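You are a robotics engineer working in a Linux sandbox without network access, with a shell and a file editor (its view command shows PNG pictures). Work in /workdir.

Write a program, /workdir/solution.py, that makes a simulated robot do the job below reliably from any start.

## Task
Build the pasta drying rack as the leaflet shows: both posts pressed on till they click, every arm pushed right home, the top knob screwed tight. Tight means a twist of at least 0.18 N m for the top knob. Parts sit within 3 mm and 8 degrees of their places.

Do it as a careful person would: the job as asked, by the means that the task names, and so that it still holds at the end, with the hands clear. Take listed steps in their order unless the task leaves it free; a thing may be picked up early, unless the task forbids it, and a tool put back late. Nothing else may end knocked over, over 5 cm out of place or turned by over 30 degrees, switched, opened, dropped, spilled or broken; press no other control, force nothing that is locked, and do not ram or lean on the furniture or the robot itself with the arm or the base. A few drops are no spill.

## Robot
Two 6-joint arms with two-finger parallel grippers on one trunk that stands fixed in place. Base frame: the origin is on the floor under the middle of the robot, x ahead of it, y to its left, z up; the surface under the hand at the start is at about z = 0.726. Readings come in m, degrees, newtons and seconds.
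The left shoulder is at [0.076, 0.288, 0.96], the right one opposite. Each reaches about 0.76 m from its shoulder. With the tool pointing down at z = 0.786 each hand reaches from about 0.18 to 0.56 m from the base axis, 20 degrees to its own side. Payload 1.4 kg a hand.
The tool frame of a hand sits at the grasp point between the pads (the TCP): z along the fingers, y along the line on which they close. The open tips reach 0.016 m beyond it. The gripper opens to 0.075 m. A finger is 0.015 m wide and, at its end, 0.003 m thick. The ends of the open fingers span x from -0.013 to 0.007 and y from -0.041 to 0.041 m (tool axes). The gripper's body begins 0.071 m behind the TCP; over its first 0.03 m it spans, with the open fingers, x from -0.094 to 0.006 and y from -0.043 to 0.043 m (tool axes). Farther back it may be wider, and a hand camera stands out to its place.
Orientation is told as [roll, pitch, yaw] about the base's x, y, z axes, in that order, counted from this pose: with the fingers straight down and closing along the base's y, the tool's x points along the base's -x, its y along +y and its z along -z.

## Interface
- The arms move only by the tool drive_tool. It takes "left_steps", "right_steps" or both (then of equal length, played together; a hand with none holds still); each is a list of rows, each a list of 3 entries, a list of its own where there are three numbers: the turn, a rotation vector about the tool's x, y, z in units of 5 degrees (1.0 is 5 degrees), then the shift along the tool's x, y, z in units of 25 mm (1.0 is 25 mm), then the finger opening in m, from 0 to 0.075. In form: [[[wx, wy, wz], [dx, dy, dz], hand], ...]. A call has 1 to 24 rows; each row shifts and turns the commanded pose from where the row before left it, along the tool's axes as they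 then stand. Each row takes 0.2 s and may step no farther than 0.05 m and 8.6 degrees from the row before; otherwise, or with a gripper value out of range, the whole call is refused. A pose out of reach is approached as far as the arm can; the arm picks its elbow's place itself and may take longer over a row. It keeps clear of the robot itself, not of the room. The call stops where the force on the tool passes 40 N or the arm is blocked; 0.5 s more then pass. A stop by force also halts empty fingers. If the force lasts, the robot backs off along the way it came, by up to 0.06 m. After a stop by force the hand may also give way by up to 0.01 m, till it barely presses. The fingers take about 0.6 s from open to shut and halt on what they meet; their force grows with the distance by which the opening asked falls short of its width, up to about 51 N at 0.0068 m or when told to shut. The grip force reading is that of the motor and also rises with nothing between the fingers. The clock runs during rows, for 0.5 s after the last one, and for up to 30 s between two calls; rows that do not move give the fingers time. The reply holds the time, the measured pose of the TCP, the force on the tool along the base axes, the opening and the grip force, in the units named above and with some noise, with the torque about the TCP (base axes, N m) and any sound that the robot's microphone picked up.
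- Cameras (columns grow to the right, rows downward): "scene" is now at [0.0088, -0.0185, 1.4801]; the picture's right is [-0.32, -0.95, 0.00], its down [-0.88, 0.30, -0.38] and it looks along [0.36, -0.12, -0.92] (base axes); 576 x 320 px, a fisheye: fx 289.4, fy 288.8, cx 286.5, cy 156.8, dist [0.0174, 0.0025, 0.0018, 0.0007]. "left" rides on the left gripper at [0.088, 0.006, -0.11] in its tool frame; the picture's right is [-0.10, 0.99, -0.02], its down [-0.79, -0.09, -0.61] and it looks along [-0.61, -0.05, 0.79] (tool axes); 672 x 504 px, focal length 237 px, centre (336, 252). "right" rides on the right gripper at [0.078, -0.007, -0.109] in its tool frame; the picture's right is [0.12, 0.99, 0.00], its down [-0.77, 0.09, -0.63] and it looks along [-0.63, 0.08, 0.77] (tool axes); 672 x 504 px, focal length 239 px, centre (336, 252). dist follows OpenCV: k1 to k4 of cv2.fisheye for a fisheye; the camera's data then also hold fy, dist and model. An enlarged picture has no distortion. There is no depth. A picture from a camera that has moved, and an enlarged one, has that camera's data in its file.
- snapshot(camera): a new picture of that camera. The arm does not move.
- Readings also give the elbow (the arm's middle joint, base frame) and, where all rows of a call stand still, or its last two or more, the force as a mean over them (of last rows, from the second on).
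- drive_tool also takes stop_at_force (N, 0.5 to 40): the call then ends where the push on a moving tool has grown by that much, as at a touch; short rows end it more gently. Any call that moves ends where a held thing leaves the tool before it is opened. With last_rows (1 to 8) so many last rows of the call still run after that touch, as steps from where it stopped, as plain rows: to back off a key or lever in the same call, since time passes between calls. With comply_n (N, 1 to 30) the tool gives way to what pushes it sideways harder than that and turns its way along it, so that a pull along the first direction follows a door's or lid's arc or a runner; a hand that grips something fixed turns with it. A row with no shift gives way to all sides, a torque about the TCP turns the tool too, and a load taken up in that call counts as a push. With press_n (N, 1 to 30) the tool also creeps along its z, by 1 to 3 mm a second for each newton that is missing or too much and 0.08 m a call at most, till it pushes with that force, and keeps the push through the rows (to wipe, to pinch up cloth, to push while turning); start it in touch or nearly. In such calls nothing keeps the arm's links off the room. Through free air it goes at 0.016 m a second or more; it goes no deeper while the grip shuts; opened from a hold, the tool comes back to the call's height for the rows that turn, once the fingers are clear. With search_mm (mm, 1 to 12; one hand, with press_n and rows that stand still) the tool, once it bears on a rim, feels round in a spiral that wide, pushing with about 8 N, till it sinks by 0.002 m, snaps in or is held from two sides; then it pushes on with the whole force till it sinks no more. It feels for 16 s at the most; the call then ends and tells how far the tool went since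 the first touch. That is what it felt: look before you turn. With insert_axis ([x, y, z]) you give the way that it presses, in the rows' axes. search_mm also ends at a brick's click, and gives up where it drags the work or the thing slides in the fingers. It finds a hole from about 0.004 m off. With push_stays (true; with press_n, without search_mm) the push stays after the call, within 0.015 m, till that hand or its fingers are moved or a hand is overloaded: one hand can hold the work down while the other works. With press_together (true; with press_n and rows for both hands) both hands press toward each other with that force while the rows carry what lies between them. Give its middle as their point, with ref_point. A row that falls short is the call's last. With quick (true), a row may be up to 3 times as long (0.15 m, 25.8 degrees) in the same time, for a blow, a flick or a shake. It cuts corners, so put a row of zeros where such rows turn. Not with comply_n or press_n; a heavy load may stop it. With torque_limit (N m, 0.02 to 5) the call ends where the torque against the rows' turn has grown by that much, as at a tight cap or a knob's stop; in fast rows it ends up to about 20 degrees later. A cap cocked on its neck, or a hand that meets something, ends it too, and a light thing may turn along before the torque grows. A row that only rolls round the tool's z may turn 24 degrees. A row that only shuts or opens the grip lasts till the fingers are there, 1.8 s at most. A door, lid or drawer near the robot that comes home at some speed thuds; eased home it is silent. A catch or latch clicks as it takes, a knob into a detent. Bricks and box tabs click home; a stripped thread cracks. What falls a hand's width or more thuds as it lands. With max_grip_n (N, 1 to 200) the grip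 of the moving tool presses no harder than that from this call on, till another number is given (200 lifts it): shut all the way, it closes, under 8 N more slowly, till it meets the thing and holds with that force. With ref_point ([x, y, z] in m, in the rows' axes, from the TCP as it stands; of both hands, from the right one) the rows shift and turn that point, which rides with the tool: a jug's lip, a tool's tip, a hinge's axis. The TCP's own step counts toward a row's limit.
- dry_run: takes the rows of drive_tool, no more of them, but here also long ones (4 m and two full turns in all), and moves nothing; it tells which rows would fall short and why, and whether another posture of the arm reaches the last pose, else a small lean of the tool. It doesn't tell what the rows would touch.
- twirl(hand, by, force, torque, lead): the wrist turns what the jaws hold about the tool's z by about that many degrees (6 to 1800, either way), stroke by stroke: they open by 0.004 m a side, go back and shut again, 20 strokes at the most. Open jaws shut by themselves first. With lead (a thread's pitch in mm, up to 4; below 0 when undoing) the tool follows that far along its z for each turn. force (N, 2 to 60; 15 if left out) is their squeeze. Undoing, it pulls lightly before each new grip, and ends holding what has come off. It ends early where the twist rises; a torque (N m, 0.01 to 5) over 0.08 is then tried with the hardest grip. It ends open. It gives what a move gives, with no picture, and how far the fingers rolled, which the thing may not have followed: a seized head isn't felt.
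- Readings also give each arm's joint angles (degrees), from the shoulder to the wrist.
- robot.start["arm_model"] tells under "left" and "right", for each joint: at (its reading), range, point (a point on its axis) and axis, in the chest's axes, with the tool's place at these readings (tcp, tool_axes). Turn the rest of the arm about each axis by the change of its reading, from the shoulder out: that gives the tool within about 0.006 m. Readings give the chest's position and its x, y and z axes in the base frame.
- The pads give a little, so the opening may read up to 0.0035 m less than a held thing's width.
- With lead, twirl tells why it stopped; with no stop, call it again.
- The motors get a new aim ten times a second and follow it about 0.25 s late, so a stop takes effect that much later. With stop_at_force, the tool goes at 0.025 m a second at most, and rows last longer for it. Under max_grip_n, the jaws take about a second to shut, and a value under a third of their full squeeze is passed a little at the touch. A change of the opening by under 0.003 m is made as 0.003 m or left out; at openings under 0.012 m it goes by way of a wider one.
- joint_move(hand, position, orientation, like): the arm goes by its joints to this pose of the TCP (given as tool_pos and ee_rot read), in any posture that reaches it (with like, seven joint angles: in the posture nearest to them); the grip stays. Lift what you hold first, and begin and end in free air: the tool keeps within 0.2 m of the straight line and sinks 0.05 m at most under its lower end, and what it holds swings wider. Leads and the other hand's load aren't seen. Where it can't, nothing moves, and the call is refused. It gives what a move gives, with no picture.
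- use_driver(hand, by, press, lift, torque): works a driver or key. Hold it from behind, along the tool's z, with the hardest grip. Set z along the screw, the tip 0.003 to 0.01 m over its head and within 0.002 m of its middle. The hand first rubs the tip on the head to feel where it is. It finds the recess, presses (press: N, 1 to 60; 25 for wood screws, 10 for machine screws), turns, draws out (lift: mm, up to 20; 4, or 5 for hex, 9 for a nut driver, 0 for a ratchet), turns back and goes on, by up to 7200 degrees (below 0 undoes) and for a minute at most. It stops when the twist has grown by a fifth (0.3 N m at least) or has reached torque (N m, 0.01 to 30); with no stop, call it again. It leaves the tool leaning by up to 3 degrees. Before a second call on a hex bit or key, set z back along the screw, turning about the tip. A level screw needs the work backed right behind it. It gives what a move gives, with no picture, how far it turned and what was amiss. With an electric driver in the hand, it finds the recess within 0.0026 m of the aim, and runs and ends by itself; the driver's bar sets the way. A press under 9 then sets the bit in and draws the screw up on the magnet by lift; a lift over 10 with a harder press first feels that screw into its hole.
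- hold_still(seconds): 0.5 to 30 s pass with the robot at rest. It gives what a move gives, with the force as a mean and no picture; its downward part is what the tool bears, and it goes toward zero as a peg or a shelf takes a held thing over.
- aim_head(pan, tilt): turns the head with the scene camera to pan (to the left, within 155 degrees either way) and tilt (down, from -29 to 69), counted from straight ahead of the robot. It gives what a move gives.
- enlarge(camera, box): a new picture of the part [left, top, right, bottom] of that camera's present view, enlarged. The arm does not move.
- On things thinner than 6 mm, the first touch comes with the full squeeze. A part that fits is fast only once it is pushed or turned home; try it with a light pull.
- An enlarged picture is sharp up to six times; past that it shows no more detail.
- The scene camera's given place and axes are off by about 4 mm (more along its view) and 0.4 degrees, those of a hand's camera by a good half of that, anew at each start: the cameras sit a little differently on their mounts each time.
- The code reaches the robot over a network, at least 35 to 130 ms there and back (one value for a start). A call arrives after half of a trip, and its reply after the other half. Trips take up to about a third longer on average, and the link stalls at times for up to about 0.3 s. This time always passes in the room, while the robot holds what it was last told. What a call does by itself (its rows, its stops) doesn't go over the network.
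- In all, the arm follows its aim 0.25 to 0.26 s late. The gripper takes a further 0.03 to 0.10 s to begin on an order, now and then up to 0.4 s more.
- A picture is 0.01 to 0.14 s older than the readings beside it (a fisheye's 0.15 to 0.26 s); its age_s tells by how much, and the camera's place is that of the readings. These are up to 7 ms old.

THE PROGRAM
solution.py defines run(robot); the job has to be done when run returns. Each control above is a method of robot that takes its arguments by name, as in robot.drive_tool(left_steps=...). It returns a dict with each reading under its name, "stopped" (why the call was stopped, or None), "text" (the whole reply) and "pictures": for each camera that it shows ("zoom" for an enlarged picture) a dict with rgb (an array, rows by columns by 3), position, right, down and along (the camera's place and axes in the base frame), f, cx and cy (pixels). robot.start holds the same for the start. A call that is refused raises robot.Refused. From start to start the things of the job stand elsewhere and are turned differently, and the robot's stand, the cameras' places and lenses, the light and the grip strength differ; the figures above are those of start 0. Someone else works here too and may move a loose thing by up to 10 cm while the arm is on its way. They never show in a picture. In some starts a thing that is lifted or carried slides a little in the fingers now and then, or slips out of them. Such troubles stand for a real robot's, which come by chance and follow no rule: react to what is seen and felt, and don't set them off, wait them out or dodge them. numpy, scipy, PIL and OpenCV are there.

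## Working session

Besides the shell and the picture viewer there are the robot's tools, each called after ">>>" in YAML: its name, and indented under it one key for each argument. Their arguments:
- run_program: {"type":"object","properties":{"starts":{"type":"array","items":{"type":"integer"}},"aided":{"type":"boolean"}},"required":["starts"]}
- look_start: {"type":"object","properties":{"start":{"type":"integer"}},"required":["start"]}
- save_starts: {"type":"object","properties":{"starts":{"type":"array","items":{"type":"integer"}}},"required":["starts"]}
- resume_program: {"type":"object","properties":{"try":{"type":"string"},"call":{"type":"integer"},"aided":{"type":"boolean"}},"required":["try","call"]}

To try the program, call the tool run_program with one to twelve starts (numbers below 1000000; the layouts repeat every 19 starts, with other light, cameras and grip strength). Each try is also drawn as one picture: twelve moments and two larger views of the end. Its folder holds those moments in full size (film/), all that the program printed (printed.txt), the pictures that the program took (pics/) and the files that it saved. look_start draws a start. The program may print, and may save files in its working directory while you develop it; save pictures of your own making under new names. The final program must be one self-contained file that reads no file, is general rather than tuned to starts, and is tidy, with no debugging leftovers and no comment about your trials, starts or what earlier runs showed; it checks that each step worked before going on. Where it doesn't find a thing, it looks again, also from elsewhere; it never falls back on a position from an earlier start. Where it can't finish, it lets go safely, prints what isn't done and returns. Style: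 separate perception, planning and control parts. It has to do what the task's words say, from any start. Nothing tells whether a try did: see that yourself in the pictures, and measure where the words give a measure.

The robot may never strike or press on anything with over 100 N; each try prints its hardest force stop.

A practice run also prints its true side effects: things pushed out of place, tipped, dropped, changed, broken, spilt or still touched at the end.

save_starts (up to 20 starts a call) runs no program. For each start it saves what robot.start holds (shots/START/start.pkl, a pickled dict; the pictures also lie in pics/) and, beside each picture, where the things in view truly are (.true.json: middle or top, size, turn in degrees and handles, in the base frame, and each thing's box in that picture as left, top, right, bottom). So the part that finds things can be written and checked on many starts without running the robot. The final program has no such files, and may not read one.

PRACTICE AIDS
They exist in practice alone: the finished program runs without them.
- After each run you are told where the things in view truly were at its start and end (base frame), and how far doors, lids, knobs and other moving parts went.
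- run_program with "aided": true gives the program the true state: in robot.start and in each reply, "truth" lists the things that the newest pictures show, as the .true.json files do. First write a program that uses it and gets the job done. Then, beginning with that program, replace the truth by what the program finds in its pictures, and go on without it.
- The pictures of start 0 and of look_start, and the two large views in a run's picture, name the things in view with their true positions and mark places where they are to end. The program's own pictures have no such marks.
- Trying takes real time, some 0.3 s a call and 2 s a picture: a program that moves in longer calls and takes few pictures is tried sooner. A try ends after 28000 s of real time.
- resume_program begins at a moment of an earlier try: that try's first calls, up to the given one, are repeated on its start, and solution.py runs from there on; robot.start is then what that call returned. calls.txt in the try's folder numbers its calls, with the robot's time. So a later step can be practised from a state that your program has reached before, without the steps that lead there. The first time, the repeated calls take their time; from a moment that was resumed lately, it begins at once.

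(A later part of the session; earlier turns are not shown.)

>>> run_program:
  starts: [100,101,102]

```text
start 100: the program ran to its end; ended at 730 s after 526 calls; force stops 0; side effects: none; picture: runs/044_start100/film.png
truly, at the start (base frame, m): rack foot middle [0.35, 0.126, 0.741], turned -168.0 degrees; six-sided hub middle [0.471, 0.466, 0.737], turned 71.0 degrees; drying arm middle [0.361, 0.275, 0.739], turned -166.0 degrees; drying arm middle [0.351, 0.314, 0.739], turned -166.0 degrees; drying arm middle [0.342, 0.352, 0.739], turned -166.0 degrees; drying arm middle [0.332, 0.39, 0.739], turned -166.0 degrees; drying arm middle [0.323, 0.428, 0.739], turned -166.0 degrees; drying arm middle [0.313, 0.467, 0.739], turned -166.0 degrees; six-sided hub middle [0.687, 0.073, 0.728], turned -170.0 degrees; drying arm middle [0.434, -0.016, 0.739], turned -166.0 degrees; drying arm middle [0.443, -0.054, 0.739], turned -166.0 degrees; drying arm middle [0.453, -0.093, 0.739], turned -166.0 degrees; drying arm middle [0.462, -0.131, 0.739], turned -166.0 degrees; drying arm middle [0.472, -0.169, 0.739], turned -166.0 degrees; drying arm middle [0.481, -0.208, 0.739], turned -166.0 degrees; long post middle [0.511, 0.158, 0.738], turned -166.0 degrees
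truly, at the end (base frame, m): rack foot middle [0.365, 0.108, 0.741], turned -68.0 degrees; six-sided hub middle [0.471, 0.466, 0.737], turned 71.0 degrees; drying arm middle [0.419, 0.171, 0.901], turned 49.0 degrees; drying arm middle [0.343, 0.187, 0.902], turned 105.0 degrees; drying arm middle [0.285, 0.127, 0.903], turned 166.0 degrees; drying arm middle [0.332, 0.39, 0.739], turned -166.0 degrees; drying arm middle [0.323, 0.428, 0.739], turned -166.0 degrees; drying arm middle [0.313, 0.467, 0.739], turned -166.0 degrees; six-sided hub middle [0.365, 0.109, 0.897], turned 168.0 degrees; drying arm middle [0.309, 0.049, 0.903], turned -133.0 degrees; drying arm middle [0.389, 0.03, 0.902], turned -74.0 degrees; drying arm middle [0.445, 0.09, 0.902], turned 166.0 degrees; drying arm middle [0.462, -0.131, 0.739], turned -166.0 degrees; drying arm middle [0.472, -0.169, 0.739], turned -166.0 degrees; drying arm middle [0.481, -0.207, 0.739], turned -166.0 degrees; long post middle [0.365, 0.108, 0.832], turned -131.0 degrees
#480 Trouble: a part of the rack can't be reached
#496 Trouble: a part of the rack can't be reached
#502 Trouble: a part of the rack can't be reached
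#508 Trouble: a part of the rack can't be reached
#514 Trouble: a part of the rack can't be reached
#520 Trouble: a part of the rack can't be reached
#526 Trouble: a part of the rack can't be reached
#526 undone: 1 x hub, 7 x arm, 1 x short post, 1 x knob

start 101: the program ran to its end; ended at 273 s after 177 calls; force stops 0; side effects: none; picture: runs/044_start101/film.png
truly, at the start (base frame, m): rack foot middle [0.294, -0.028, 0.743], turned -176.0 degrees; six-sided hub middle [0.471, 0.249, 0.735], turned -112.0 degrees; drying arm middle [0.275, 0.093, 0.741], turned -177.0 degrees; drying arm middle [0.272, 0.134, 0.741], turned -177.0 degrees; drying arm middle [0.27, 0.176, 0.741], turned -177.0 degrees; drying arm middle [0.267, 0.218, 0.741], turned -177.0 degrees; drying arm middle [0.265, 0.259, 0.741], turned -177.0 degrees; drying arm middle [0.262, 0.301, 0.741], turned -177.0 degrees; six-sided hub middle [0.5, -0.308, 0.736], turned -12.0 degrees; drying arm middle [0.293, -0.225, 0.741], turned -177.0 degrees; drying arm middle [0.296, -0.266, 0.741], turned -177.0 degrees; drying arm middle [0.298, -0.308, 0.741], turned -177.0 degrees; drying arm middle [0.301, -0.35, 0.741], turned -177.0 degrees; drying arm middle [0.303, -0.391, 0.741], turned -177.0 degrees; drying arm middle [0.306, -0.433, 0.741], turned 3.0 degrees; long post middle [0.407, -0.059, 0.74], turned -176.0 degrees
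truly, at the end (base frame, m): rack foot middle [0.297, -0.032, 0.743], turned -140.0 degrees; six-sided hub middle [0.471, 0.249, 0.735], turned -112.0 degrees; drying arm middle [0.275, 0.093, 0.741], turned -177.0 degrees; drying arm middle [0.272, 0.134, 0.741], turned -177.0 degrees; drying arm middle [0.27, 0.176, 0.741], turned -177.0 degrees; drying arm middle [0.267, 0.218, 0.741], turned -177.0 degrees; drying arm middle [0.265, 0.259, 0.741], turned -177.0 degrees; drying arm middle [0.262, 0.301, 0.741], turned -177.0 degrees; six-sided hub middle [0.5, -0.308, 0.736], turned -12.0 degrees; drying arm middle [0.293, -0.225, 0.741], turned -177.0 degrees; drying arm middle [0.296, -0.266, 0.741], turned -177.0 degrees; drying arm middle [0.298, -0.308, 0.741], turned -177.0 degrees; drying arm middle [0.301, -0.35, 0.741], turned -177.0 degrees; drying arm middle [0.303, -0.391, 0.741], turned -177.0 degrees; drying arm middle [0.306, -0.433, 0.741], turned 3.0 degrees; long post middle [0.407, -0.059, 0.74], turned -176.0 degrees
#61 Trouble: the fingers missed the foot
#78 Trouble: the fingers missed the foot
#95 Trouble: the fingers missed the foot
#112 Trouble: the fingers missed the foot
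#129 Trouble: the fingers missed the foot
#146 Trouble: the fingers missed the foot
#165 Trouble: the foot has slipped
#177 undone: 1 x long post, 2 x hub, 12 x arm, 1 x short post, 1 x knob

start 102: the program ran to its end; ended at 2369 s after 1447 calls; force stops 0; side effects: none; picture: runs/044_start102/film.png
truly, at the start (base frame, m): rack foot middle [0.291, -0.078, 0.747], turned 176.0 degrees; six-sided hub middle [0.49, 0.233, 0.743], turned 96.0 degrees; drying arm middle [0.308, 0.109, 0.745], turned -1.0 degrees; drying arm middle [0.309, 0.151, 0.745], turned 179.0 degrees; drying arm middle [0.309, 0.192, 0.745], turned 179.0 degrees; drying arm middle [0.31, 0.233, 0.745], turned 179.0 degrees; drying arm middle [0.31, 0.275, 0.745], turned 179.0 degrees; drying arm middle [0.311, 0.316, 0.745], turned 179.0 degrees; six-sided hub middle [0.464, -0.331, 0.743], turned 114.0 degrees; drying arm middle [0.304, -0.207, 0.745], turned -1.0 degrees; drying arm middle [0.304, -0.248, 0.745], turned 179.0 degrees; drying arm middle [0.303, -0.289, 0.745], turned 179.0 degrees; drying arm middle [0.303, -0.331, 0.745], turned 179.0 degrees; drying arm middle [0.302, -0.372, 0.745], turned 179.0 degrees; drying arm middle [0.302, -0.414, 0.745], turned 179.0 degrees; long post middle [0.429, -0.05, 0.744], turned -180.0 degrees
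truly, at the end (base frame, m): rack foot middle [0.302, -0.066, 0.747], turned 148.0 degrees; six-sided hub middle [0.302, -0.066, 0.911], turned 154.0 degrees; drying arm middle [0.296, 0.02, 0.917], turned 94.0 degrees; drying arm middle [0.374, -0.018, 0.917], turned -147.0 degrees; drying arm middle [0.225, -0.028, 0.917], turned 154.0 degrees; drying arm middle [0.349, -0.138, 0.982], turned 123.0 degrees; drying arm middle [0.388, -0.061, 0.982], turned -177.0 degrees; drying arm middle [0.341, 0.011, 0.982], turned -117.0 degrees; six-sided hub middle [0.302, -0.066, 0.977], turned 124.0 degrees; drying arm middle [0.38, -0.103, 0.916], turned -26.0 degrees; drying arm middle [0.31, -0.152, 0.917], turned 95.0 degrees; drying arm middle [0.231, -0.114, 0.917], turned 34.0 degrees; drying arm middle [0.264, -0.143, 0.981], turned 63.0 degrees; drying arm middle [0.216, -0.071, 0.982], turned 3.0 degrees; drying arm middle [0.255, 0.006, 0.982], turned -57.0 degrees; long post middle [0.302, -0.066, 0.843], turned 151.0 degrees
#63 Trouble: the fingers missed the foot
#217 Trouble: the fingers missed the arm
#243 Trouble: the fingers missed the arm
#269 Trouble: the fingers missed the arm
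#455 Trouble: the fingers missed the arm
#581 Trouble: the fingers missed the arm
#677 Trouble: a hand was stopped on its line: stopped in row 8 (left hand): the held thing left the tool; the commanded pose is now the measured one
#721 Trouble: the short post has slipped
#752 Trouble: the short post has slipped
#786 Trouble: the short post has slipped
#1447 undone:
```

```bash
cd /workdir; ls -d runs/04[4-9]*; grep -h "checkpoint" runs/04[4-9]*/dev.txt | tr '\n' ';'
```

```text
runs/044_start100
runs/044_start101
runs/044_start102
#52 checkpoint cal t=71 cpu=22;#118 checkpoint long2 t=185 cpu=29;#164 checkpoint hub3 t=263 cpu=33;#251 checkpoint pair5 t=462 cpu=37;#365 checkpoint pair7 t=742 cpu=43;#480 checkpoint pair9 t=1025 cpu=51;#480 checkpoint trouble480 t=1025 cpu=51;#496 checkpoint trouble496 t=1049 cpu=60;#502 checkpoint trouble502 t=1067 cpu=69;#508 checkpoint trouble508 t=1083 cpu=76;#514 checkpoint trouble514 t=1099 cpu=85;#520 checkpoint trouble520 t=1116 cpu=94;#526 checkpoint trouble526 t=1133 cpu=102;#526 checkpoint end t=1133 cpu=102;#54 checkpoint cal t=76 cpu=21;#61 checkpoint trouble61 t=85 cpu=22;#78 checkpoint trouble78 t=106 cpu=24;#95 checkpoint trouble95 t=128 cpu=26;#112 checkpoint trouble112 t=150 cpu=28;#129 checkpoint trouble129 t=171 cpu=30;#146 checkpoint trouble146 t=190 cpu=32;#165 checkpoint trouble165 t=213 cpu=34;#177 checkpoint end t=233 cpu=35;#54 checkpoint cal t=84 cpu=28;#63 checkpoint trouble63 t=93 cpu=29;#159 checkpoint long2 t=245 cpu=42;#207 checkpoint hub3 t=324 cpu=44;#217 checkpoint trouble217 t=336 cpu=45;#243 checkpoint trouble243 t=372 cpu=49;#269 checkpoint trouble269 t=409 cpu=52;#371 checkpoint pair5 t=717 cpu=61;#398 checkpoint pair5 t=805 cpu=63;#425 checkpoint pair5 t=895 cpu=64;#455 checkpoint trouble455 t=946 cpu=66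;#553 checkpoint pair7 t=1225 cpu=74;#581 checkpoint trouble581 t=1279 cpu=76;#668 checkpoint pair9 t=1547 cpu=86;#677 checkpoint trouble677 t=1578 cpu=99;#721 checkpoint trouble721 t=1693 cpu=138;#752 checkpoint trouble752 t=1751 cpu=148;#786 checkpoint trouble786 t=1819 cpu=157;#852 checkpoint shor10 t=1944 cpu=168;#897 checkpoint hub11 t=2029 cpu=171;#984 checkpoint pair13 t=2286 cpu=178;#1073 checkpoint pair15 t=2567 cpu=188;#1161 checkpoint pair17 t=2834 cpu=197;#1447 checkpoint knob18 t=3846 cpu=247;#1447 checkpoint end t=3846 cpu=247;
```

```bash
cd /workdir
dev/lg 044_start101 "checkpoint" | head -24; echo; dev/lg 044_start102 "lean\|creep\|look\|checkpoint" | grep -B4 "Trouble" | grep -v "^--" | cut -c1-150
```

```text
#54 calibrated [6, 6] 29.1 scale 1.0610 [0.3 0.4 0.1 -0. -1.1 0.9] [-0.5 0.1 0.1 2. 2.2 -1.5] {}
#54 hold foot right 0.7 38.5 tilt 180 63 [0.289 -0.034 0.741]
#57 locate foot 0.85(246) 0.90(516) 0.85 [5.7 -0.3 0.7 0. 0.8 0.1]
#61 take foot (([0. , 0.3, 0.3, -0.4, -0.4, 0.4]), 0.0394)
#61 Trouble: the fingers missed the foot
#72 recovered {}
#72 hold foot right 0.7 38.5 tilt 180 63 [0.289 -0.034 0.741]
#75 locate foot 0.82(245) 0.90(495) 0.82 [5.4 -0. 1.1 -0.2 0.6 0.2]
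#78 take foot (([0.6, -0.5, -0.4, -0. , 0.2, 0.2]), 0.0394)
#78 Trouble: the fingers missed the foot
#89 recovered {}
#89 hold foot right 0.7 38.5 tilt 180 63 [0.29 -0.036 0.741]
#92 locate foot 0.82(246) 0.90(474) 0.82 [5.4 -0. 1. -0.4 0.5 0.2]
#95 take foot (([0.4, -0.3, -0.2, -0.2, -0.4, 0.2]), 0.0394)
#95 Trouble: the fingers missed the foot
#106 recovered {}
#106 hold foot right 0.7 38.5 tilt 180 63 [0.291 -0.037 0.741]
#109 locate foot 0.80(246) 0.87(485) 0.80 [5.2 0. 1.4 -0.4 0.4 0.2]
#112 take foot (([-0.6, -0.2, -0.2, -0. , -0.7, -0. ]), 0.0394)
#112 Trouble: the fingers missed the foot
#123 recovered {}
#123 hold foot left 0.7 38.3 tilt 170 63 [0.292 -0.036 0.741]
#126 locate foot 0.85(246) 0.82(488) 0.85 [1.8 1.9 -0.2 0.1 0.2 -0.2]
#129 take foot (([0.1, 1. , 1. , 0.5, -0.1, 0.1]), 0.0395)

#54 calibrated [6, 6] 24.0 scale 1.0497 [-0.6 0.5 0.1 0.1 0.2 -1.5] [0.5 -0. 0. -0.4 1. -0.3] {}
#54 hold foot left 0.6 38.1 tilt 170 62 [0.292 -0.077 0.746]
#57 locate foot 0.92(242) 0.91(584) 0.92 [1.2 1.9 0.3 -0.2 1. -0.2]
#63 take foot (([-0.2, 1. , -0.7, -0.1, 0.1, 0.2]), 0.039)
#63 Trouble: the fingers missed the foot
#209 hold arm right 2.3 88.0 tilt 120 30 [0.306 -0.206 0.744]
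#212 locate arm 0.97(127) 0.90(622) 0.97 [-2.2 -1.2 -2.2 0.3 0.4 -0.8]
#213 locate arm 0.98(121) 0.95(483) 0.98 [-1. -0.4 -1.6 -0. -0.7 0.2]
#217 take arm (([-0.1, 0.6, 0.4, 0.2, -0.3, -0.2]), 0.0105) (([-1.2, -1. , 0.5, -0.4, -0.1, 0.1]), 0.017)
#217 Trouble: the fingers missed the arm
#235 hold arm right 2.2 88.0 tilt 120 30 [0.306 -0.206 0.744]
#238 locate arm 0.97(127) 0.94(596) 0.97 [-2.3 -0.3 -1.7 -0. 0.2 -0.4]
#239 locate arm 0.98(118) 0.95(494) 0.98 [-1.2 0.3 -0.9 0.5 -0. 0.5]
#243 take arm (([-0.2, 0.8, -0.5, 0.3, -0.1, -0.2]), 0.0105) (([-0.1, 0. , 0.4, -0.1, 0.2, 0.2]), 0.017)
#243 Trouble: the fingers missed the arm
#261 hold arm right 2.3 88.0 tilt 120 30 [0.306 -0.206 0.744]
#264 locate arm 0.97(127) 0.98(599) 0.97 [-2.9 -0.2 -1.7 0. 0.3 -0.5]
#265 locate arm 0.98(120) 0.94(484) 0.98 [-0.7 -0.5 -1.4 0. -0.5 0.2]
#269 take arm (([1.5, 0.7, 0.5, -0.1, 0.4, -0.2]), 0.0105) (([-1. , -1.2, -0.4, 0.3, -0.4, -0.1]), 0.017)
#269 Trouble: the fingers missed the arm
#444 hold arm right 3.3 88.0 tilt 120 30 [0.305 -0.247 0.744]
#447 locate arm 0.98(128) 0.94(548) 0.98 [-3.7 -0.1 -2.3 -0.2 -0.6 -0.3]
#448 locate arm 0.98(118) 0.97(395) 0.98 [-2.1 -0.3 -0.7 0.1 -0.2 0.5]
#455 take arm (([0.4, 1. , 0.6, -0.2, -0.2, -0. ]), 0.0105) (([-1. , -0.6, -0. , 0.5, -0.4, -0.1]), 0.017)
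#455 Trouble: the fingers missed the arm
#574 hold arm right 3.4 88.0 tilt 120 30 [0.305 -0.289 0.744]
#577 locate arm 0.98(128) 0.91(461) 0.98 [-4.8 0.1 -2.3 -0.2 0.1 -0.4]
#578 locate arm 0.98(118) 0.97(385) 0.98 [-1.7 -0.2 -0.7 0.1 -0.4 0.4]
#581 take arm (([-0.9, 1.2, 0.2, 0.3, -0.2, -0.1]), 0.0105) (([0. , -0.5, 0.3, -0.5, 0.1, 0.3]), 0.017)
#581 Trouble: the fingers missed the arm
#670 hold short post left 4.3 19.3 tilt 290 45 [0.42 0.11 0.749]
#673 locate short post 0.84(185) 0.85(201) 0.84 [2.6 2. -4.6 -0.3 0.5 0.1]
#676 take short post (([1.1, -0.3, 0.5, 0.6, -0.1, -0.1]), 0.0265)
#677 drive_tool {'stopped': 'stopped in row 8 (left hand): the held thing left the tool; the commanded pose is now the measured one', 'stopped in row 
#677 Trouble: a hand was stopped on its line: stopped in row 8 (left hand): the held thing left the tool; the commanded pose is now the measured one
#712 locate short post 0.86(210) 0.86(216) 0.86 [0.2 0.8 0.5 -0.1 0.1 -0. ]
#715 take short post (([-0.1, -0.6, -0.2, -0.2, -0.4, 0.1]), 0.0262)
#717 in hand short post 0.71 [-1.4 -0.2 -1.3 0.3 0.7 1.5]
#721 in hand short post 0.58 [0.1 -0.3 -0. -0.2 -0.8 0.2]
#721 Trouble: the short post has slipped
#743 locate short post 0.85(195) 0.86(202) 0.85 [1. -0.5 -1. 0.1 0.1 -0. ]
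#746 take short post (([-0.1, 0.4, 0.4, -0.2, -0.3, -0. ]), 0.0267)
#748 in hand short post 0.87 [0.2 -0.2 0.6 -0.1 -0.1 -0.5]
#752 in hand short post 0.62 [0.1 -0.1 0.1 -0.9 0.3 0.3]
#752 Trouble: the short post has slipped
#775 locate short post 0.85(196) 0.85(203) 0.85 [1.6 -0.9 -1.3 0.2 0.2 -0.1]
#779 take short post (([0.5, -0.3, 0.2, -0.1, -0.1, 0.2]), 0.0272)
#781 in hand short post 0.93 [-0.8 0.4 2.2 0.8 0.3 0.6]
#786 in hand short post 0.61 [-0.1 -0.3 0. -0.2 0.1 0.8]
#786 Trouble: the short post has slipped
```

View /workdir/runs/044_start102/film.png

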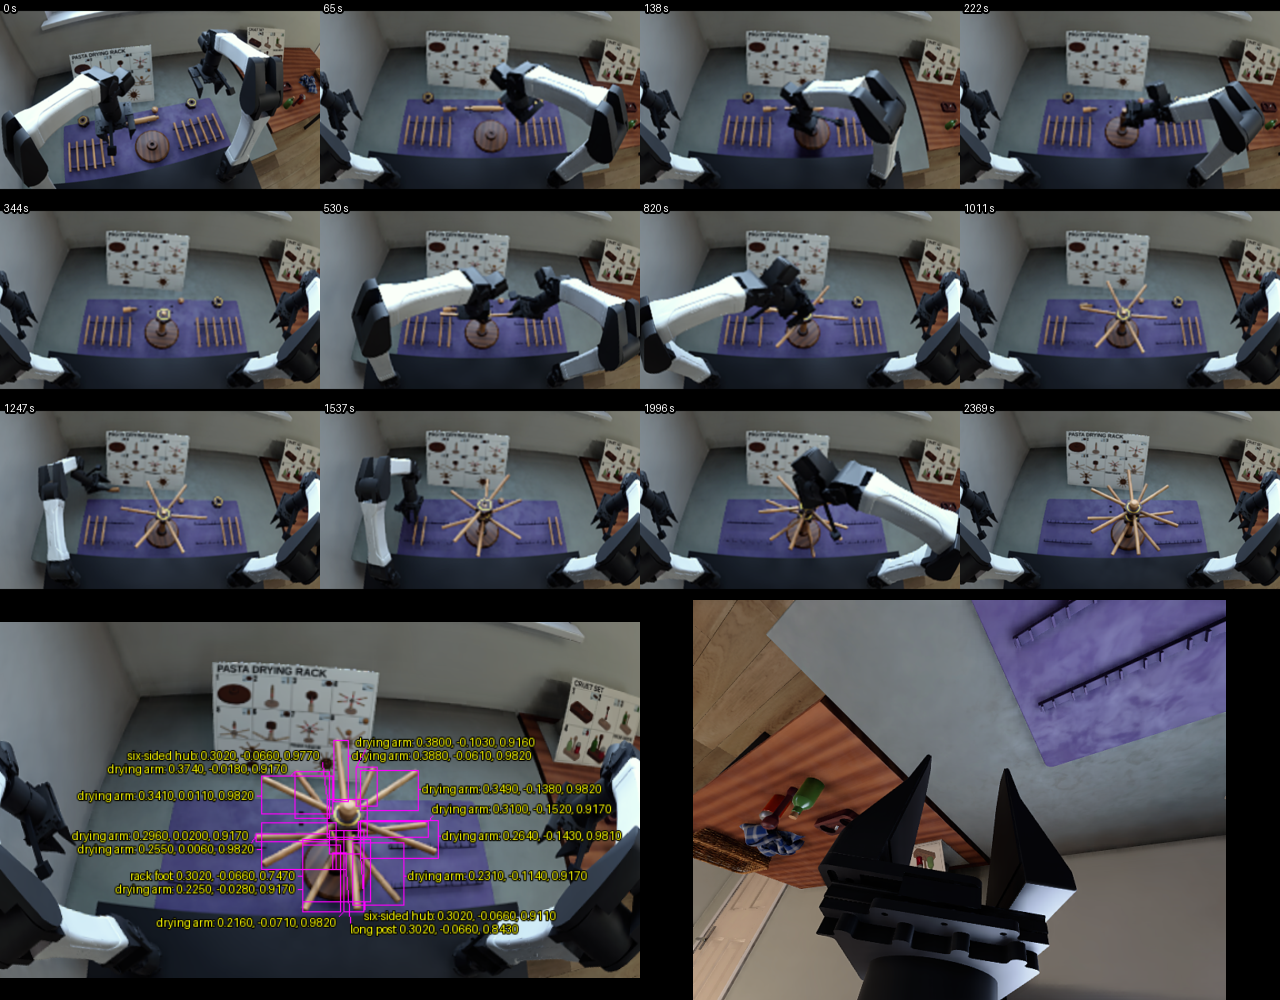

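```bash
cd /workdir && wc -l src/*.py
```

```text
   212 src/a_geometry.py
   104 src/b_shapes.py
   175 src/c_parts.py
   172 src/c_world.py
   237 src/d_vision.py
   222 src/e_survey.py
   270 src/f_eyes.py
   362 src/g_planning.py
   195 src/h_control.py
   286 src/i_skills.py
   223 src/j_job.py
  2458 total
```

```bash
cd /workdir && cat src/j_job.py
```

```text
# ======================================================================================
# The job
# ======================================================================================


class Job:
    """The leaflet's steps. Each does only what is still undone, so after any trouble the build is simply begun again."""

    def __init__(self, robot):
        self.world = World(robot.start)
        self.link = Link(robot, self.world)
        self.planner = Planner(self.world)
        self.eyes = Eyes(self.link, self.world)
        self.control = Controller(self.link, self.world, self.planner)
        self.skills = Skills(self.world, self.eyes, self.planner, self.control)
        self.site = None

    def prepare(self):
        """Finds the work, and the errors of the arms and the cameras."""
        world = self.world
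        for hand in world.hands:
            self.control.jump(hand, hand.solve(self.planner.rest_pose(hand)))
        self.eyes.aim(0)
        tiles = self.eyes.first_survey()
        if tiles is None:
            raise Trouble("the board and the foot aren't seen")
        sights = {hand: [] for hand in world.hands}
        for hand in world.hands:
            for joints in self.planner.lookouts(hand, 6):
                self.control.travel(hand, joints)
                view = self.eyes.sight(hand, not sights[hand])
                sights[hand] += [view] * (view is not None)
            self.skills.rest(hand)
        result = self.eyes.calibrate(tiles, sights)
        log("calibrated", [len(v) for v in sights.values()], "%.1f" % result.cost, "scale %.4f" % (world.kit.mm / MM), *[(h.zero / DEG).round(1) for h in world.hands], self.eyes.missing())
        self.search()
        self.site = self.planner.site()

    def provide(self, kind, errand):
        """A hold by which a loose part of this kind can be brought to a goal. If need be, one is first laid elsewhere."""
        world, sides = self.world, [hand.side for hand in errand.hands]
        for detours in range(5):
            parts = sorted(world.loose(kind), key=lambda part: norm(part.middle - self.site[:3, 3]))
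            parts = [part for part in parts if np.sign(place(inv(self.site), part.middle)[1]) in sides] or parts
            hold = self.planner.direct(parts, errand)
            cost = hold.cost if hold else np.inf
            detour = self.planner.detour(parts, errand, cost + 2) if cost > 9 and detours < 4 else None
            if detour is None:
                break
            self.skills.relay(detour)
        if hold is None:
            raise Trouble(f"there is no {kind} that can be taken")
        return hold

    def place_foot(self):
        world = self.world
        if len(world.rack) == 1 and norm(world.foot.world[:2, 3] - self.site[:2, 3]) > 20 * MM:
            errand = Errand(world.hands, [self.site @ turn(2, yaw * DEG) for yaw in range(30, 360, 60)], HOVER * Z)
            self.skills.relay(self.provide("foot", errand))

    def clear_site(self):
        """Lays aside the parts that would be out of reach under the rack's arms."""
        world = self.world
        for part in world.loose("knob") + world.loose("short post") + world.loose("hub"):
            if norm((part.middle - world.foot.middle)[:2]) < 0.175:
                hold = self.planner.choose(part, self.planner.aside(part, part.world, world.hands), MOVING[part.kind])
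                if hold:
                    self.skills.relay(hold)

    def stack(self, kind, under):
        """Sets a post, a hub or the knob on the part under it, and brings it home."""
        world, skills = self.world, self.skills
        if not world.on(under, kind):
            errand = Errand.onto(under, kind, world.kit.seats(kind, under.kind), world.hands)
            hold = self.provide(kind, errand)
            skills.pick(hold)
            mate = skills.present(hold.hand, under, errand)
            skills.enter(mate)
            self.seat(mate, False)
        part, = world.on(under, kind)
        if not part.home:
            self.seat(*skills.regrasp({part: world.hands}), True)
        if not part.home:
            raise Trouble(f"the {kind} doesn't go home")
        return part

    def seat(self, mate, again):
        """A knob has to be tight, and a post has to click, unless it stays right down under a second hard push."""
        part, skills = mate.part, self.skills
        if part.kind == "knob":
            sure, force = skills.screw(mate), 0
        else:
            force = skills.push(mate, 8 if part.kind == "hub" else 34)
            sure = part.clicked or part.kind == "hub"
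        skills.release(mate)
        skills.check([mate.hand], 3)
        part.home = part.offset[2] < 2.3 * MM if sure else again and force >= 30 and part.offset[2] < 0.8 * MM
        skills.rest(mate.hand)
        save(self, part.kind[:4] + str(len(self.world.rack)))

    def face(self, hub, hole):
        """Turns the rack on its site until this hole faces the left hand."""
        for _ in range(5):
            angle = wrap(heading(self.site[:3, 1]) - heading(hub.world[:3, 0]) - hole * np.pi / 3)
            slide = (self.site - hub.world)[:3, 3] * (1, 1, 0)
            log("face", angle / DEG, slide / MM)
            if abs(angle) < 6 * DEG and norm(slide) < 25 * MM:
                return
            slide *= min(1, 30 * MM / norm(slide))
            goals = [shift(slide) @ hub.world @ turn(2, np.clip(angle, -most * DEG, most * DEG)) for most in (70, 35)]
            hold = self.planner.choose(hub, Errand(self.world.hands, goals, costs=(0, 5)), PRESSING["hub"])
            if hold is None:
                return
            self.skills.swing(hold)
            self.skills.rest(hold.hand)

    def pair(self, hub, first):
        """Pushes arms into two opposite holes at once, so that each hand bears the push of the other."""
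        world, skills = self.world, self.skills
        self.face(hub, first)
        errands, started = {}, {}
        for hand, hole in zip(world.hands, (first, (first + 3) % 6)):
            if world.arm_in(hub, hole):
                started[world.arm_in(hub, hole)] = [hand]
            else:
                seats = [world.kit.seats("arm", "hub")[hole] @ turn(2, spin * DEG) for spin in (0, -10, 10)]
                errands[hand] = Errand.onto(hub, "arm", seats, [hand])
        skills.pick(*(self.provide("arm", errand) for hand, errand in errands.items() if not hand.held))
        mates = [skills.present(hand, hub, errand) for hand, errand in errands.items()]
        for mate in mates:
            skills.enter(mate)
        mates += skills.regrasp(started)
        stalled = skills.work_in(mates)
        skills.release(*mates)
        skills.check(world.hands, 4)
        for mate in mates:
            mate.part.home = stalled and mate.part.offset[2] < 2 * MM and mate.part.astray < 2.5 * MM
        log("pair", stalled, *[(mate.part.offset / units(1, 1)).round(1) for mate in mates], *["%.1f" % (mate.part.astray / MM) for mate in mates])
        save(self, "pair%d" % len(world.rack))

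    def fill(self, hub):
        """Gives a hub its six arms."""
        world = self.world
        for _ in range(7):
            arms = [world.arm_in(hub, hole) for hole in range(6)]
            holes = [hole for hole in range(6) if not all(arm and arm.home for arm in arms[hole % 3::3])]
            if not holes:
                return
            if len(world.rack) == 3:
                self.clear_site()
            self.pair(hub, min(holes, key=lambda k: angle_between((hub.world @ world.kit.mouth(k))[:3, 2], self.site[:3, 1])))
        raise Trouble("an arm doesn't go home")

    def build(self):
        self.place_foot()
        post = self.stack("long post", self.world.foot)
        self.fill(self.stack("hub", post))
        stub = self.stack("short post", post)
        self.fill(self.stack("hub", stub))
        self.stack("knob", stub)



    def search(self):
        """Looks for parts that are missing: with the head turned, and then from the hands."""
        world, eyes = self.world, self.eyes
        if eyes.missing():
            for pan in (30, -30):
                eyes.aim(pan)
                eyes.complete(Survey(world, eyes.tiles()))
            eyes.aim(0)
        for hand in world.hands:
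            for joints in self.planner.lookouts(hand, 4) if eyes.missing() and not hand.held else ():
                self.control.travel(hand, joints)
                view = eyes.sight(hand, False)
                if view:
                    eyes.complete(Survey(world, view[:1]))
            self.skills.rest(hand)

    def recover(self, keep):
        """Gets the hands clear and finds out how things stand. With keep, a hand may hold on to a drying arm."""
        for hand in self.world.hands:
            if hand.held or not self.skills.resting(hand):
                self.skills.free(hand, keep and hand.held is not None and hand.held.kind == "arm")
        self.skills.rest(*self.world.hands)
        self.eyes.resurvey()
        self.search()
        log("recovered", self.eyes.missing())

    def undone(self):
        counts = {kind: count - sum(p.kind == kind and p.home for p in self.world.parts) for kind, count in Kit.COUNT.items()}
        return ", ".join(f"{count} x {kind}" for kind, count in counts.items() if count and kind != "foot")

    def work(self):
        """Builds the rack, taking stock after each trouble. Gives up when troubles go on without any headway."""
        setbacks, before = 0, None
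        while setbacks < 7:
            try:
                if self.site is None:
                    self.prepare()
                elif setbacks:
                    self.recover(setbacks == 1)
                self.build()
                return
            except (Trouble, ValueError) as trouble:
                say("Trouble:", trouble if isinstance(trouble, Trouble) else __import__("traceback").format_exc())
                save(self, "trouble%d" % DEV["n"])
                setbacks, before = 1 + setbacks * (self.undone() == before), self.undone()

    def leave(self):
        """Lets go of everything and takes the hands out of the way."""
        for hand in self.world.hands:
            with contextlib.suppress(Trouble, ValueError):
                if hand.held or not self.skills.resting(hand):
                    self.skills.free(hand, False)
                self.skills.rest(hand)


def run(robot):
    job = Job(robot)
    job.work()
    job.leave()
    print(f"Not done, still to be fitted: {job.undone()}." if job.undone() else "The rack is built.")
```

```bash
cd /workdir && cat src/i_skills.py
```

```text
# ======================================================================================
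# Control: handling single parts
# ======================================================================================


class Skills:
    """Steps that move and look in turn. Each raises Trouble if it didn't work."""

    STROKE, TWIST, IDLE_TWIST = 90 * DEG, 0.28, 0.1

    def __init__(self, world, eyes, planner, control):
        self.world, self.eyes, self.planner, self.control = world, eyes, planner, control

    def move(self, hand, T):
        hand.tool.local = np.eye(4)
        self.control.travel(hand, hand.solve(T))

    def resting(self, hand):
        return norm(difference(hand.tool.world, self.planner.rest_pose(hand))[:3]) < 0.03

    def rest(self, *hands):
        for hand in hands:
            if not self.resting(hand):
                self.move(hand, self.planner.rest_pose(hand))

    def take(self, *holds):
        """Closes the fingers on loose parts, or on parts of the rack."""
        busy = [hold.hand for hold in holds]
        self.rest(*(hand for hand in self.world.hands if hand not in busy and not hand.held))
        for hold in holds:
            log("hold", hold.part.kind, hold.hand.name, "%.1f" % hold.cost, mm(hold.grasp)[2], "tilt %.0f" % (np.arctan2(-hold.grasp[2, 0], hold.grasp[2, 2]) / DEG % 360), "%.0f" % (hold.opening / MM), hold.part.middle)
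            hold.part.world, hold.hand.opening = hold.origin, hold.opening
            self.move(hold.hand, hover(hold.part, hold.origin @ hold.grasp))
        if holds[0].part.parent:
            self.check(busy)
        goals = {}
        for hold in holds:
            part = hold.part
            if part.parent is None and not self.eyes.locate(hold.hand, part):
                raise Trouble(f"the {part.kind} isn't where it was")
            goals[hold.hand] = part.world @ (np.eye(4) if part.kind == "hub" else respun(part.world, hold.origin)) @ hold.grasp
        self.control.glide(goals)
        self.control.settle(goals, units((1.5, 1, 1.5), 2))
        self.control.grip({hand: 0 for hand in goals})
        log("take", part.kind, *[(mm(inv(T) @ hand.tool.world), hand.width) for hand, T in goals.items()])
        if not all(self.grips(hold.hand, hold.part) for hold in holds):
            raise Trouble(f"the fingers missed the {part.kind}")

    def grips(self, hand, part):
        return abs(hand.width + 1.5 * MM - CARRYING[part.kind].width * self.world.kit.mm) < 3.5 * MM

    def let_go(self, *hands):
        self.control.grip({hand: min(Hand.OPEN, hand.width + 16 * MM) for hand in hands})
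        for hand in hands:
            hand.held = hand.mate = None
        self.control.glide({hand: self.planner.retreat(hand) for hand in hands})

    def pick(self, *holds):
        if holds:
            self.take(*holds)
            for hold in holds:
                hold.hand.carry(hold.part)
            self.control.glide({hold.hand: shift(HOVER * Z) @ hold.hand.tool.world for hold in holds})
        for hold in holds:
            self.inspect(hold.hand)

    def inspect(self, hand):
        if not self.grips(hand, hand.held) or not self.eyes.in_hand(hand):
            raise Trouble(f"the {hand.held.kind} has slipped")

    def put_down(self, hand, goal):
        part = hand.held
        tool_at = lambda height: shift(height * Z) @ goal @ inv(part.local)
        unload = {hand: np.r_[-9.81 * Kit.MASS[part.kind] * Z, 0 * Z]}
        self.move(hand, tool_at(HOVER))
        if hand.width < 4 * MM:
            raise Trouble(f"the {part.kind} has slipped")
        self.eyes.in_hand(hand)
        self.control.glide({hand: tool_at(5 * MM)})
        self.control.settle({hand: tool_at(3 * MM)}, tries=3)
        self.control.press({hand: tool_at(-3 * MM)}, unload)
        self.control.press({hand: hand.tool.world}, unload)
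        part.attach(None)
        part.world = goal
        self.let_go(hand)

    def relay(self, hold):
        """Lays a loose part elsewhere."""
        self.pick(hold)
        self.put_down(hold.hand, hold.goal)
        if not self.eyes.locate(hold.hand, hold.part, 3):
            raise Trouble(f"the {hold.part.kind} isn't where it was put")

    def check(self, hands, across=2):
        if not self.eyes.rack(hands, across):
            raise Trouble("the rack isn't as it was")

    def look(self, mate, across=2):
        if not self.grips(mate.hand, mate.part):
            raise Trouble(f"the {mate.part.kind} has slipped")
        if not self.eyes.mating(mate, across):
            self.inspect(mate.hand)
            if not self.eyes.mating(mate, 6):
                raise Trouble(f"the {mate.part.kind} and its seat aren't both seen")

    def align(self, mate):
        """Brings a held part onto the axis of its seat, just short of touching."""
        self.control.glide({mate.hand: mate.tool_at(mate.entry + 6 * MM)})
        for gap_mm in (3, 2, 2, 2):
            self.control.settle({mate.hand: mate.tool_at(mate.entry + gap_mm * MM)}, units((0.6, 0.6, 1.2), 2))
            self.look(mate)
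            if norm(mate.offset[:2]) < 0.8 * MM and norm(mate.offset[3:]) < 2.5 * DEG:
                break

    def lean(self, mates, force, ahead, spin=0, twist=0):
        goals = {mate.hand: mate.tool_at(max(mate.height - ahead, min(mate.height, -3 * MM)), spin) for mate in mates}
        done = self.control.press(goals, {mate.hand: -np.kron((force, twist), mate.home[:3, 2]) for mate in mates})
        log("lean", force, done, *[(mate.offset / units(1, 1)).round(1) for mate in mates], *[mate.hand.force for mate in mates])
        return done

    def present(self, hand, under, errand):
        """Brings the held part before a seat on the part under it. Returns the two as a mate."""
        goal = self.planner.best_goal(hand, errand)
        if goal is None:
            raise Trouble(f"the {hand.held.kind} can't be brought to its seat as it is held")
        mate = Mate(hand, under, errand.seats[[T is goal for T in errand.goals].index(True)])
        self.move(hand, mate.tool_at(mate.entry + STAND_OFF))
        self.inspect(hand)
        return mate

    def enter(self, mate):
        """Starts a part into its seat with a light push and a twist to and fro."""
        hand, hand.mate = mate.hand, mate
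        depth, force, wiggle = {"arm": (3.2 * MM, 1.5, 0), "knob": (3.5 * MM, 3, 25 * DEG)}.get(mate.part.kind, (5 * MM, 4, 2 * DEG))
        self.look(mate)
        for _ in range(4):
            self.align(mate)
            for _ in range(3):
                if mate.height > mate.entry - 2 * MM:
                    step = self.control.correction(hand, mate.tool_at(mate.height - 2.5 * MM), units((0.6, 0.6, 0.8), 2))[-1]
                    self.control.tap({hand: step}, False)
                    log("creep", (mate.offset / units(1, 1)).round(1))
            for _ in range(2):
                for share, spin in ((0, 0), (0.5, wiggle), (1, -wiggle)):
                    if mate.height > mate.entry - depth - 1.5 * MM:
                        self.lean([mate], share * force, 3 * MM, spin)
                self.lean([mate], 0, 0, mate.offset[5])
                self.look(mate, 3)
                if mate.height < mate.entry - depth:
                    hand.origin = None
                    return
        raise Trouble(f"the {mate.part.kind} doesn't go in")

    def push(self, mate, most):
        """Pushes a part along its axis, harder whenever it hardly moves, till it clicks. Returns the force that it came to."""
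        force, borne = 2, 0
        for _ in range(40):
            before = mate.height
            if force > most or mate.part.clicked or not self.lean([mate], force, 4 * MM if force < 8 else 2 * MM):
                break
            force, borne = force + 4 * (before - mate.height < 1.5 * MM), force
        for share in (0.5, 0):
            self.lean([mate], share * borne, 0)
        return borne

    def work_in(self, mates):
        """Pushes two opposite arms toward each other and twists them to and fro, and tells whether they came to a stop."""
        force, left, stalled = 12, [np.inf, np.inf], False
        for share in (0.3, 0.65):
            self.lean(mates, share * force, 2 * MM)
        while not stalled and len(left) < 14 and force > 5 and np.ptp([mate.height for mate in mates]) < 25 * MM:
            done = all([self.lean(mates, force, 2 * MM, spin * DEG) for spin in (10, -10)])
            force = min(force + 1, 16) if done else force - 3
            left.append(sum(mate.height for mate in mates))
            stalled = left[-3] - left[-1] < 2 * MM
        for share in (1, 0.5, 0):
            self.lean(mates, share * force, 0)
        return stalled

    def wind_back(self, mate):
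        """Opens the fingers round the knob and swings them back for a new stroke. Returns how far the rack has turned."""
        hand, knob, foot = mate.hand, mate.part, self.world.foot
        facing = lambda: inv(mate.under.world) @ frame(mate.home[:3, 2], mate.home[:3, 3] - hand.kinematics.base, mate.home[:3, 3])
        height, before = mate.height, foot.world
        self.control.grip({hand: hand.width + 14 * MM})
        mate.seat, knob.local = facing(), inv(self.planner.screwing_grasp())
        self.control.glide({hand: mate.tool_at(height, self.STROKE / 2)}, 0.6)
        knob.parent, knob.seat, knob.local = mate.under, mate.seat, mate.seat @ shift(height * Z)
        self.check([hand], 3)
        mate.seat = facing()
        return difference(foot.world, before)[5]

    def regrip(self, mate, spin):
        hand, knob = mate.hand, mate.part
        knob.world = mate.home @ shift(mate.height * Z) @ turn(2, spin)
        goal = {hand: knob.world @ self.planner.screwing_grasp()}
        if spin != self.STROKE / 2:
            self.control.glide(goal)
        self.control.settle(goal, units((1.5, 1, 1.5), 2), 3)
        self.control.grip({hand: 0})
        knob.attach(hand.tool)
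        if not self.grips(hand, knob):
            raise Trouble("the fingers missed the knob")

    def screw(self, mate):
        """Runs the knob down until the rack turns with it, and then tightens it. Tells whether it is tight."""
        idle, forces = [], [18, 24, 30]
        while forces and len(idle) < 45:
            if abs(self.wind_back(mate)) > 6 * DEG and idle:
                self.regrip(mate, 30 * DEG)
                if self.tighten(mate, forces.pop(0), np.median(idle + [self.IDLE_TWIST] * 3)):
                    return True
            else:
                self.regrip(mate, self.STROKE / 2)
                self.lean([mate], 3, 0.5 * MM, -self.STROKE / 2)
                idle.append(mate.hand.torque[2])
                self.lean([mate], 0, 0, mate.offset[5])
        return False

    def tighten(self, mate, force, idle):
        """Bears down so that the rack can't turn, and turns the knob until the twist has grown enough over the idle one."""
        twists = [0, 0]
        for share in (0.3, 0.65, 1):
            self.lean([mate], share * force, 0, mate.offset[5])
        for spin in range(26, -40, -4):
            if np.mean(twists[-3:]) < self.TWIST and self.lean([mate], force, 0, spin * DEG, 0.8 * self.TWIST):
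                twists.append(mate.hand.torque[2] - idle)
        log("tighten", force, idle, np.round(twists, 2))
        for share in (1, 0.65, 0.3, 0):
            self.lean([mate], share * force, 0, mate.offset[5])
        return np.mean(twists[-3:]) >= self.TWIST

    def release(self, *mates):
        for mate in mates:
            mate.part.attach(mate.under)
            mate.part.seat = mate.seat
        self.let_go(*(mate.hand for mate in mates))

    def seize(self, *holds):
        """Takes hold of parts that are in their seats. Returns them as mates."""
        self.take(*holds)
        for hold in holds:
            part, under = hold.part, hold.part.parent
            seat = part.seat @ respun(part.seat, part.local)
            hold.hand.carry(part)
            hold.hand.mate, hold.hand.origin = Mate(hold.hand, under, seat), None
        return [hold.hand.mate for hold in holds]

    def regrasp(self, parts):
        """Takes hold of each of these parts in its seat, with one of the hands given for it."""
        holds = [self.planner.choose(part, Errand(hands, [part.world]), PRESSING[part.kind]) for part, hands in parts.items()]
        if None in holds:
            raise Trouble("a part of the rack can't be reached")
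        return self.seize(*holds) if holds else []

    def swing(self, hold):
        """Turns and slides the whole rack by one of its hubs."""
        hand, hub, foot = hold.hand, hold.part, self.world.foot
        mate, = self.seize(hold)
        start = hub.world
        self.control.glide({hand: hold.goal @ inv(hub.local)}, 0.4)
        self.control.settle({hand: hold.goal @ inv(hub.local)}, units(3, 2), 3)
        self.control.press({hand: hand.tool.world}, {hand: np.zeros(6)})
        went = difference(hub.world, start)
        foot.world = shift(*went[:2], 0) @ foot.world @ turn(2, went[5])
        hub.world = mate.home
        self.release(mate)
        self.check([hand], 5)



    def free(self, hand, keep):
        """Draws a hand back after a trouble. A part in its seat is left there, and any other is laid down unless it is to be kept."""
        part, mate = hand.held, hand.mate
        self.control.press({hand: hand.tool.world}, {hand: np.zeros(6)})
        if part is None or hand.width < 4 * MM:
            self.world.parts = [other for other in self.world.parts if other is not part]
            self.let_go(hand)
        elif hand.origin is None:
            self.release(mate)
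        else:
            if mate:
                self.control.glide({hand: shift((mate.entry + STAND_OFF - mate.height) * mate.home[:3, 2]) @ hand.tool.world}, 0.1)
                hand.mate = None
            if not keep:
                self.put_down(hand, self.planner.way_back(hand))
```

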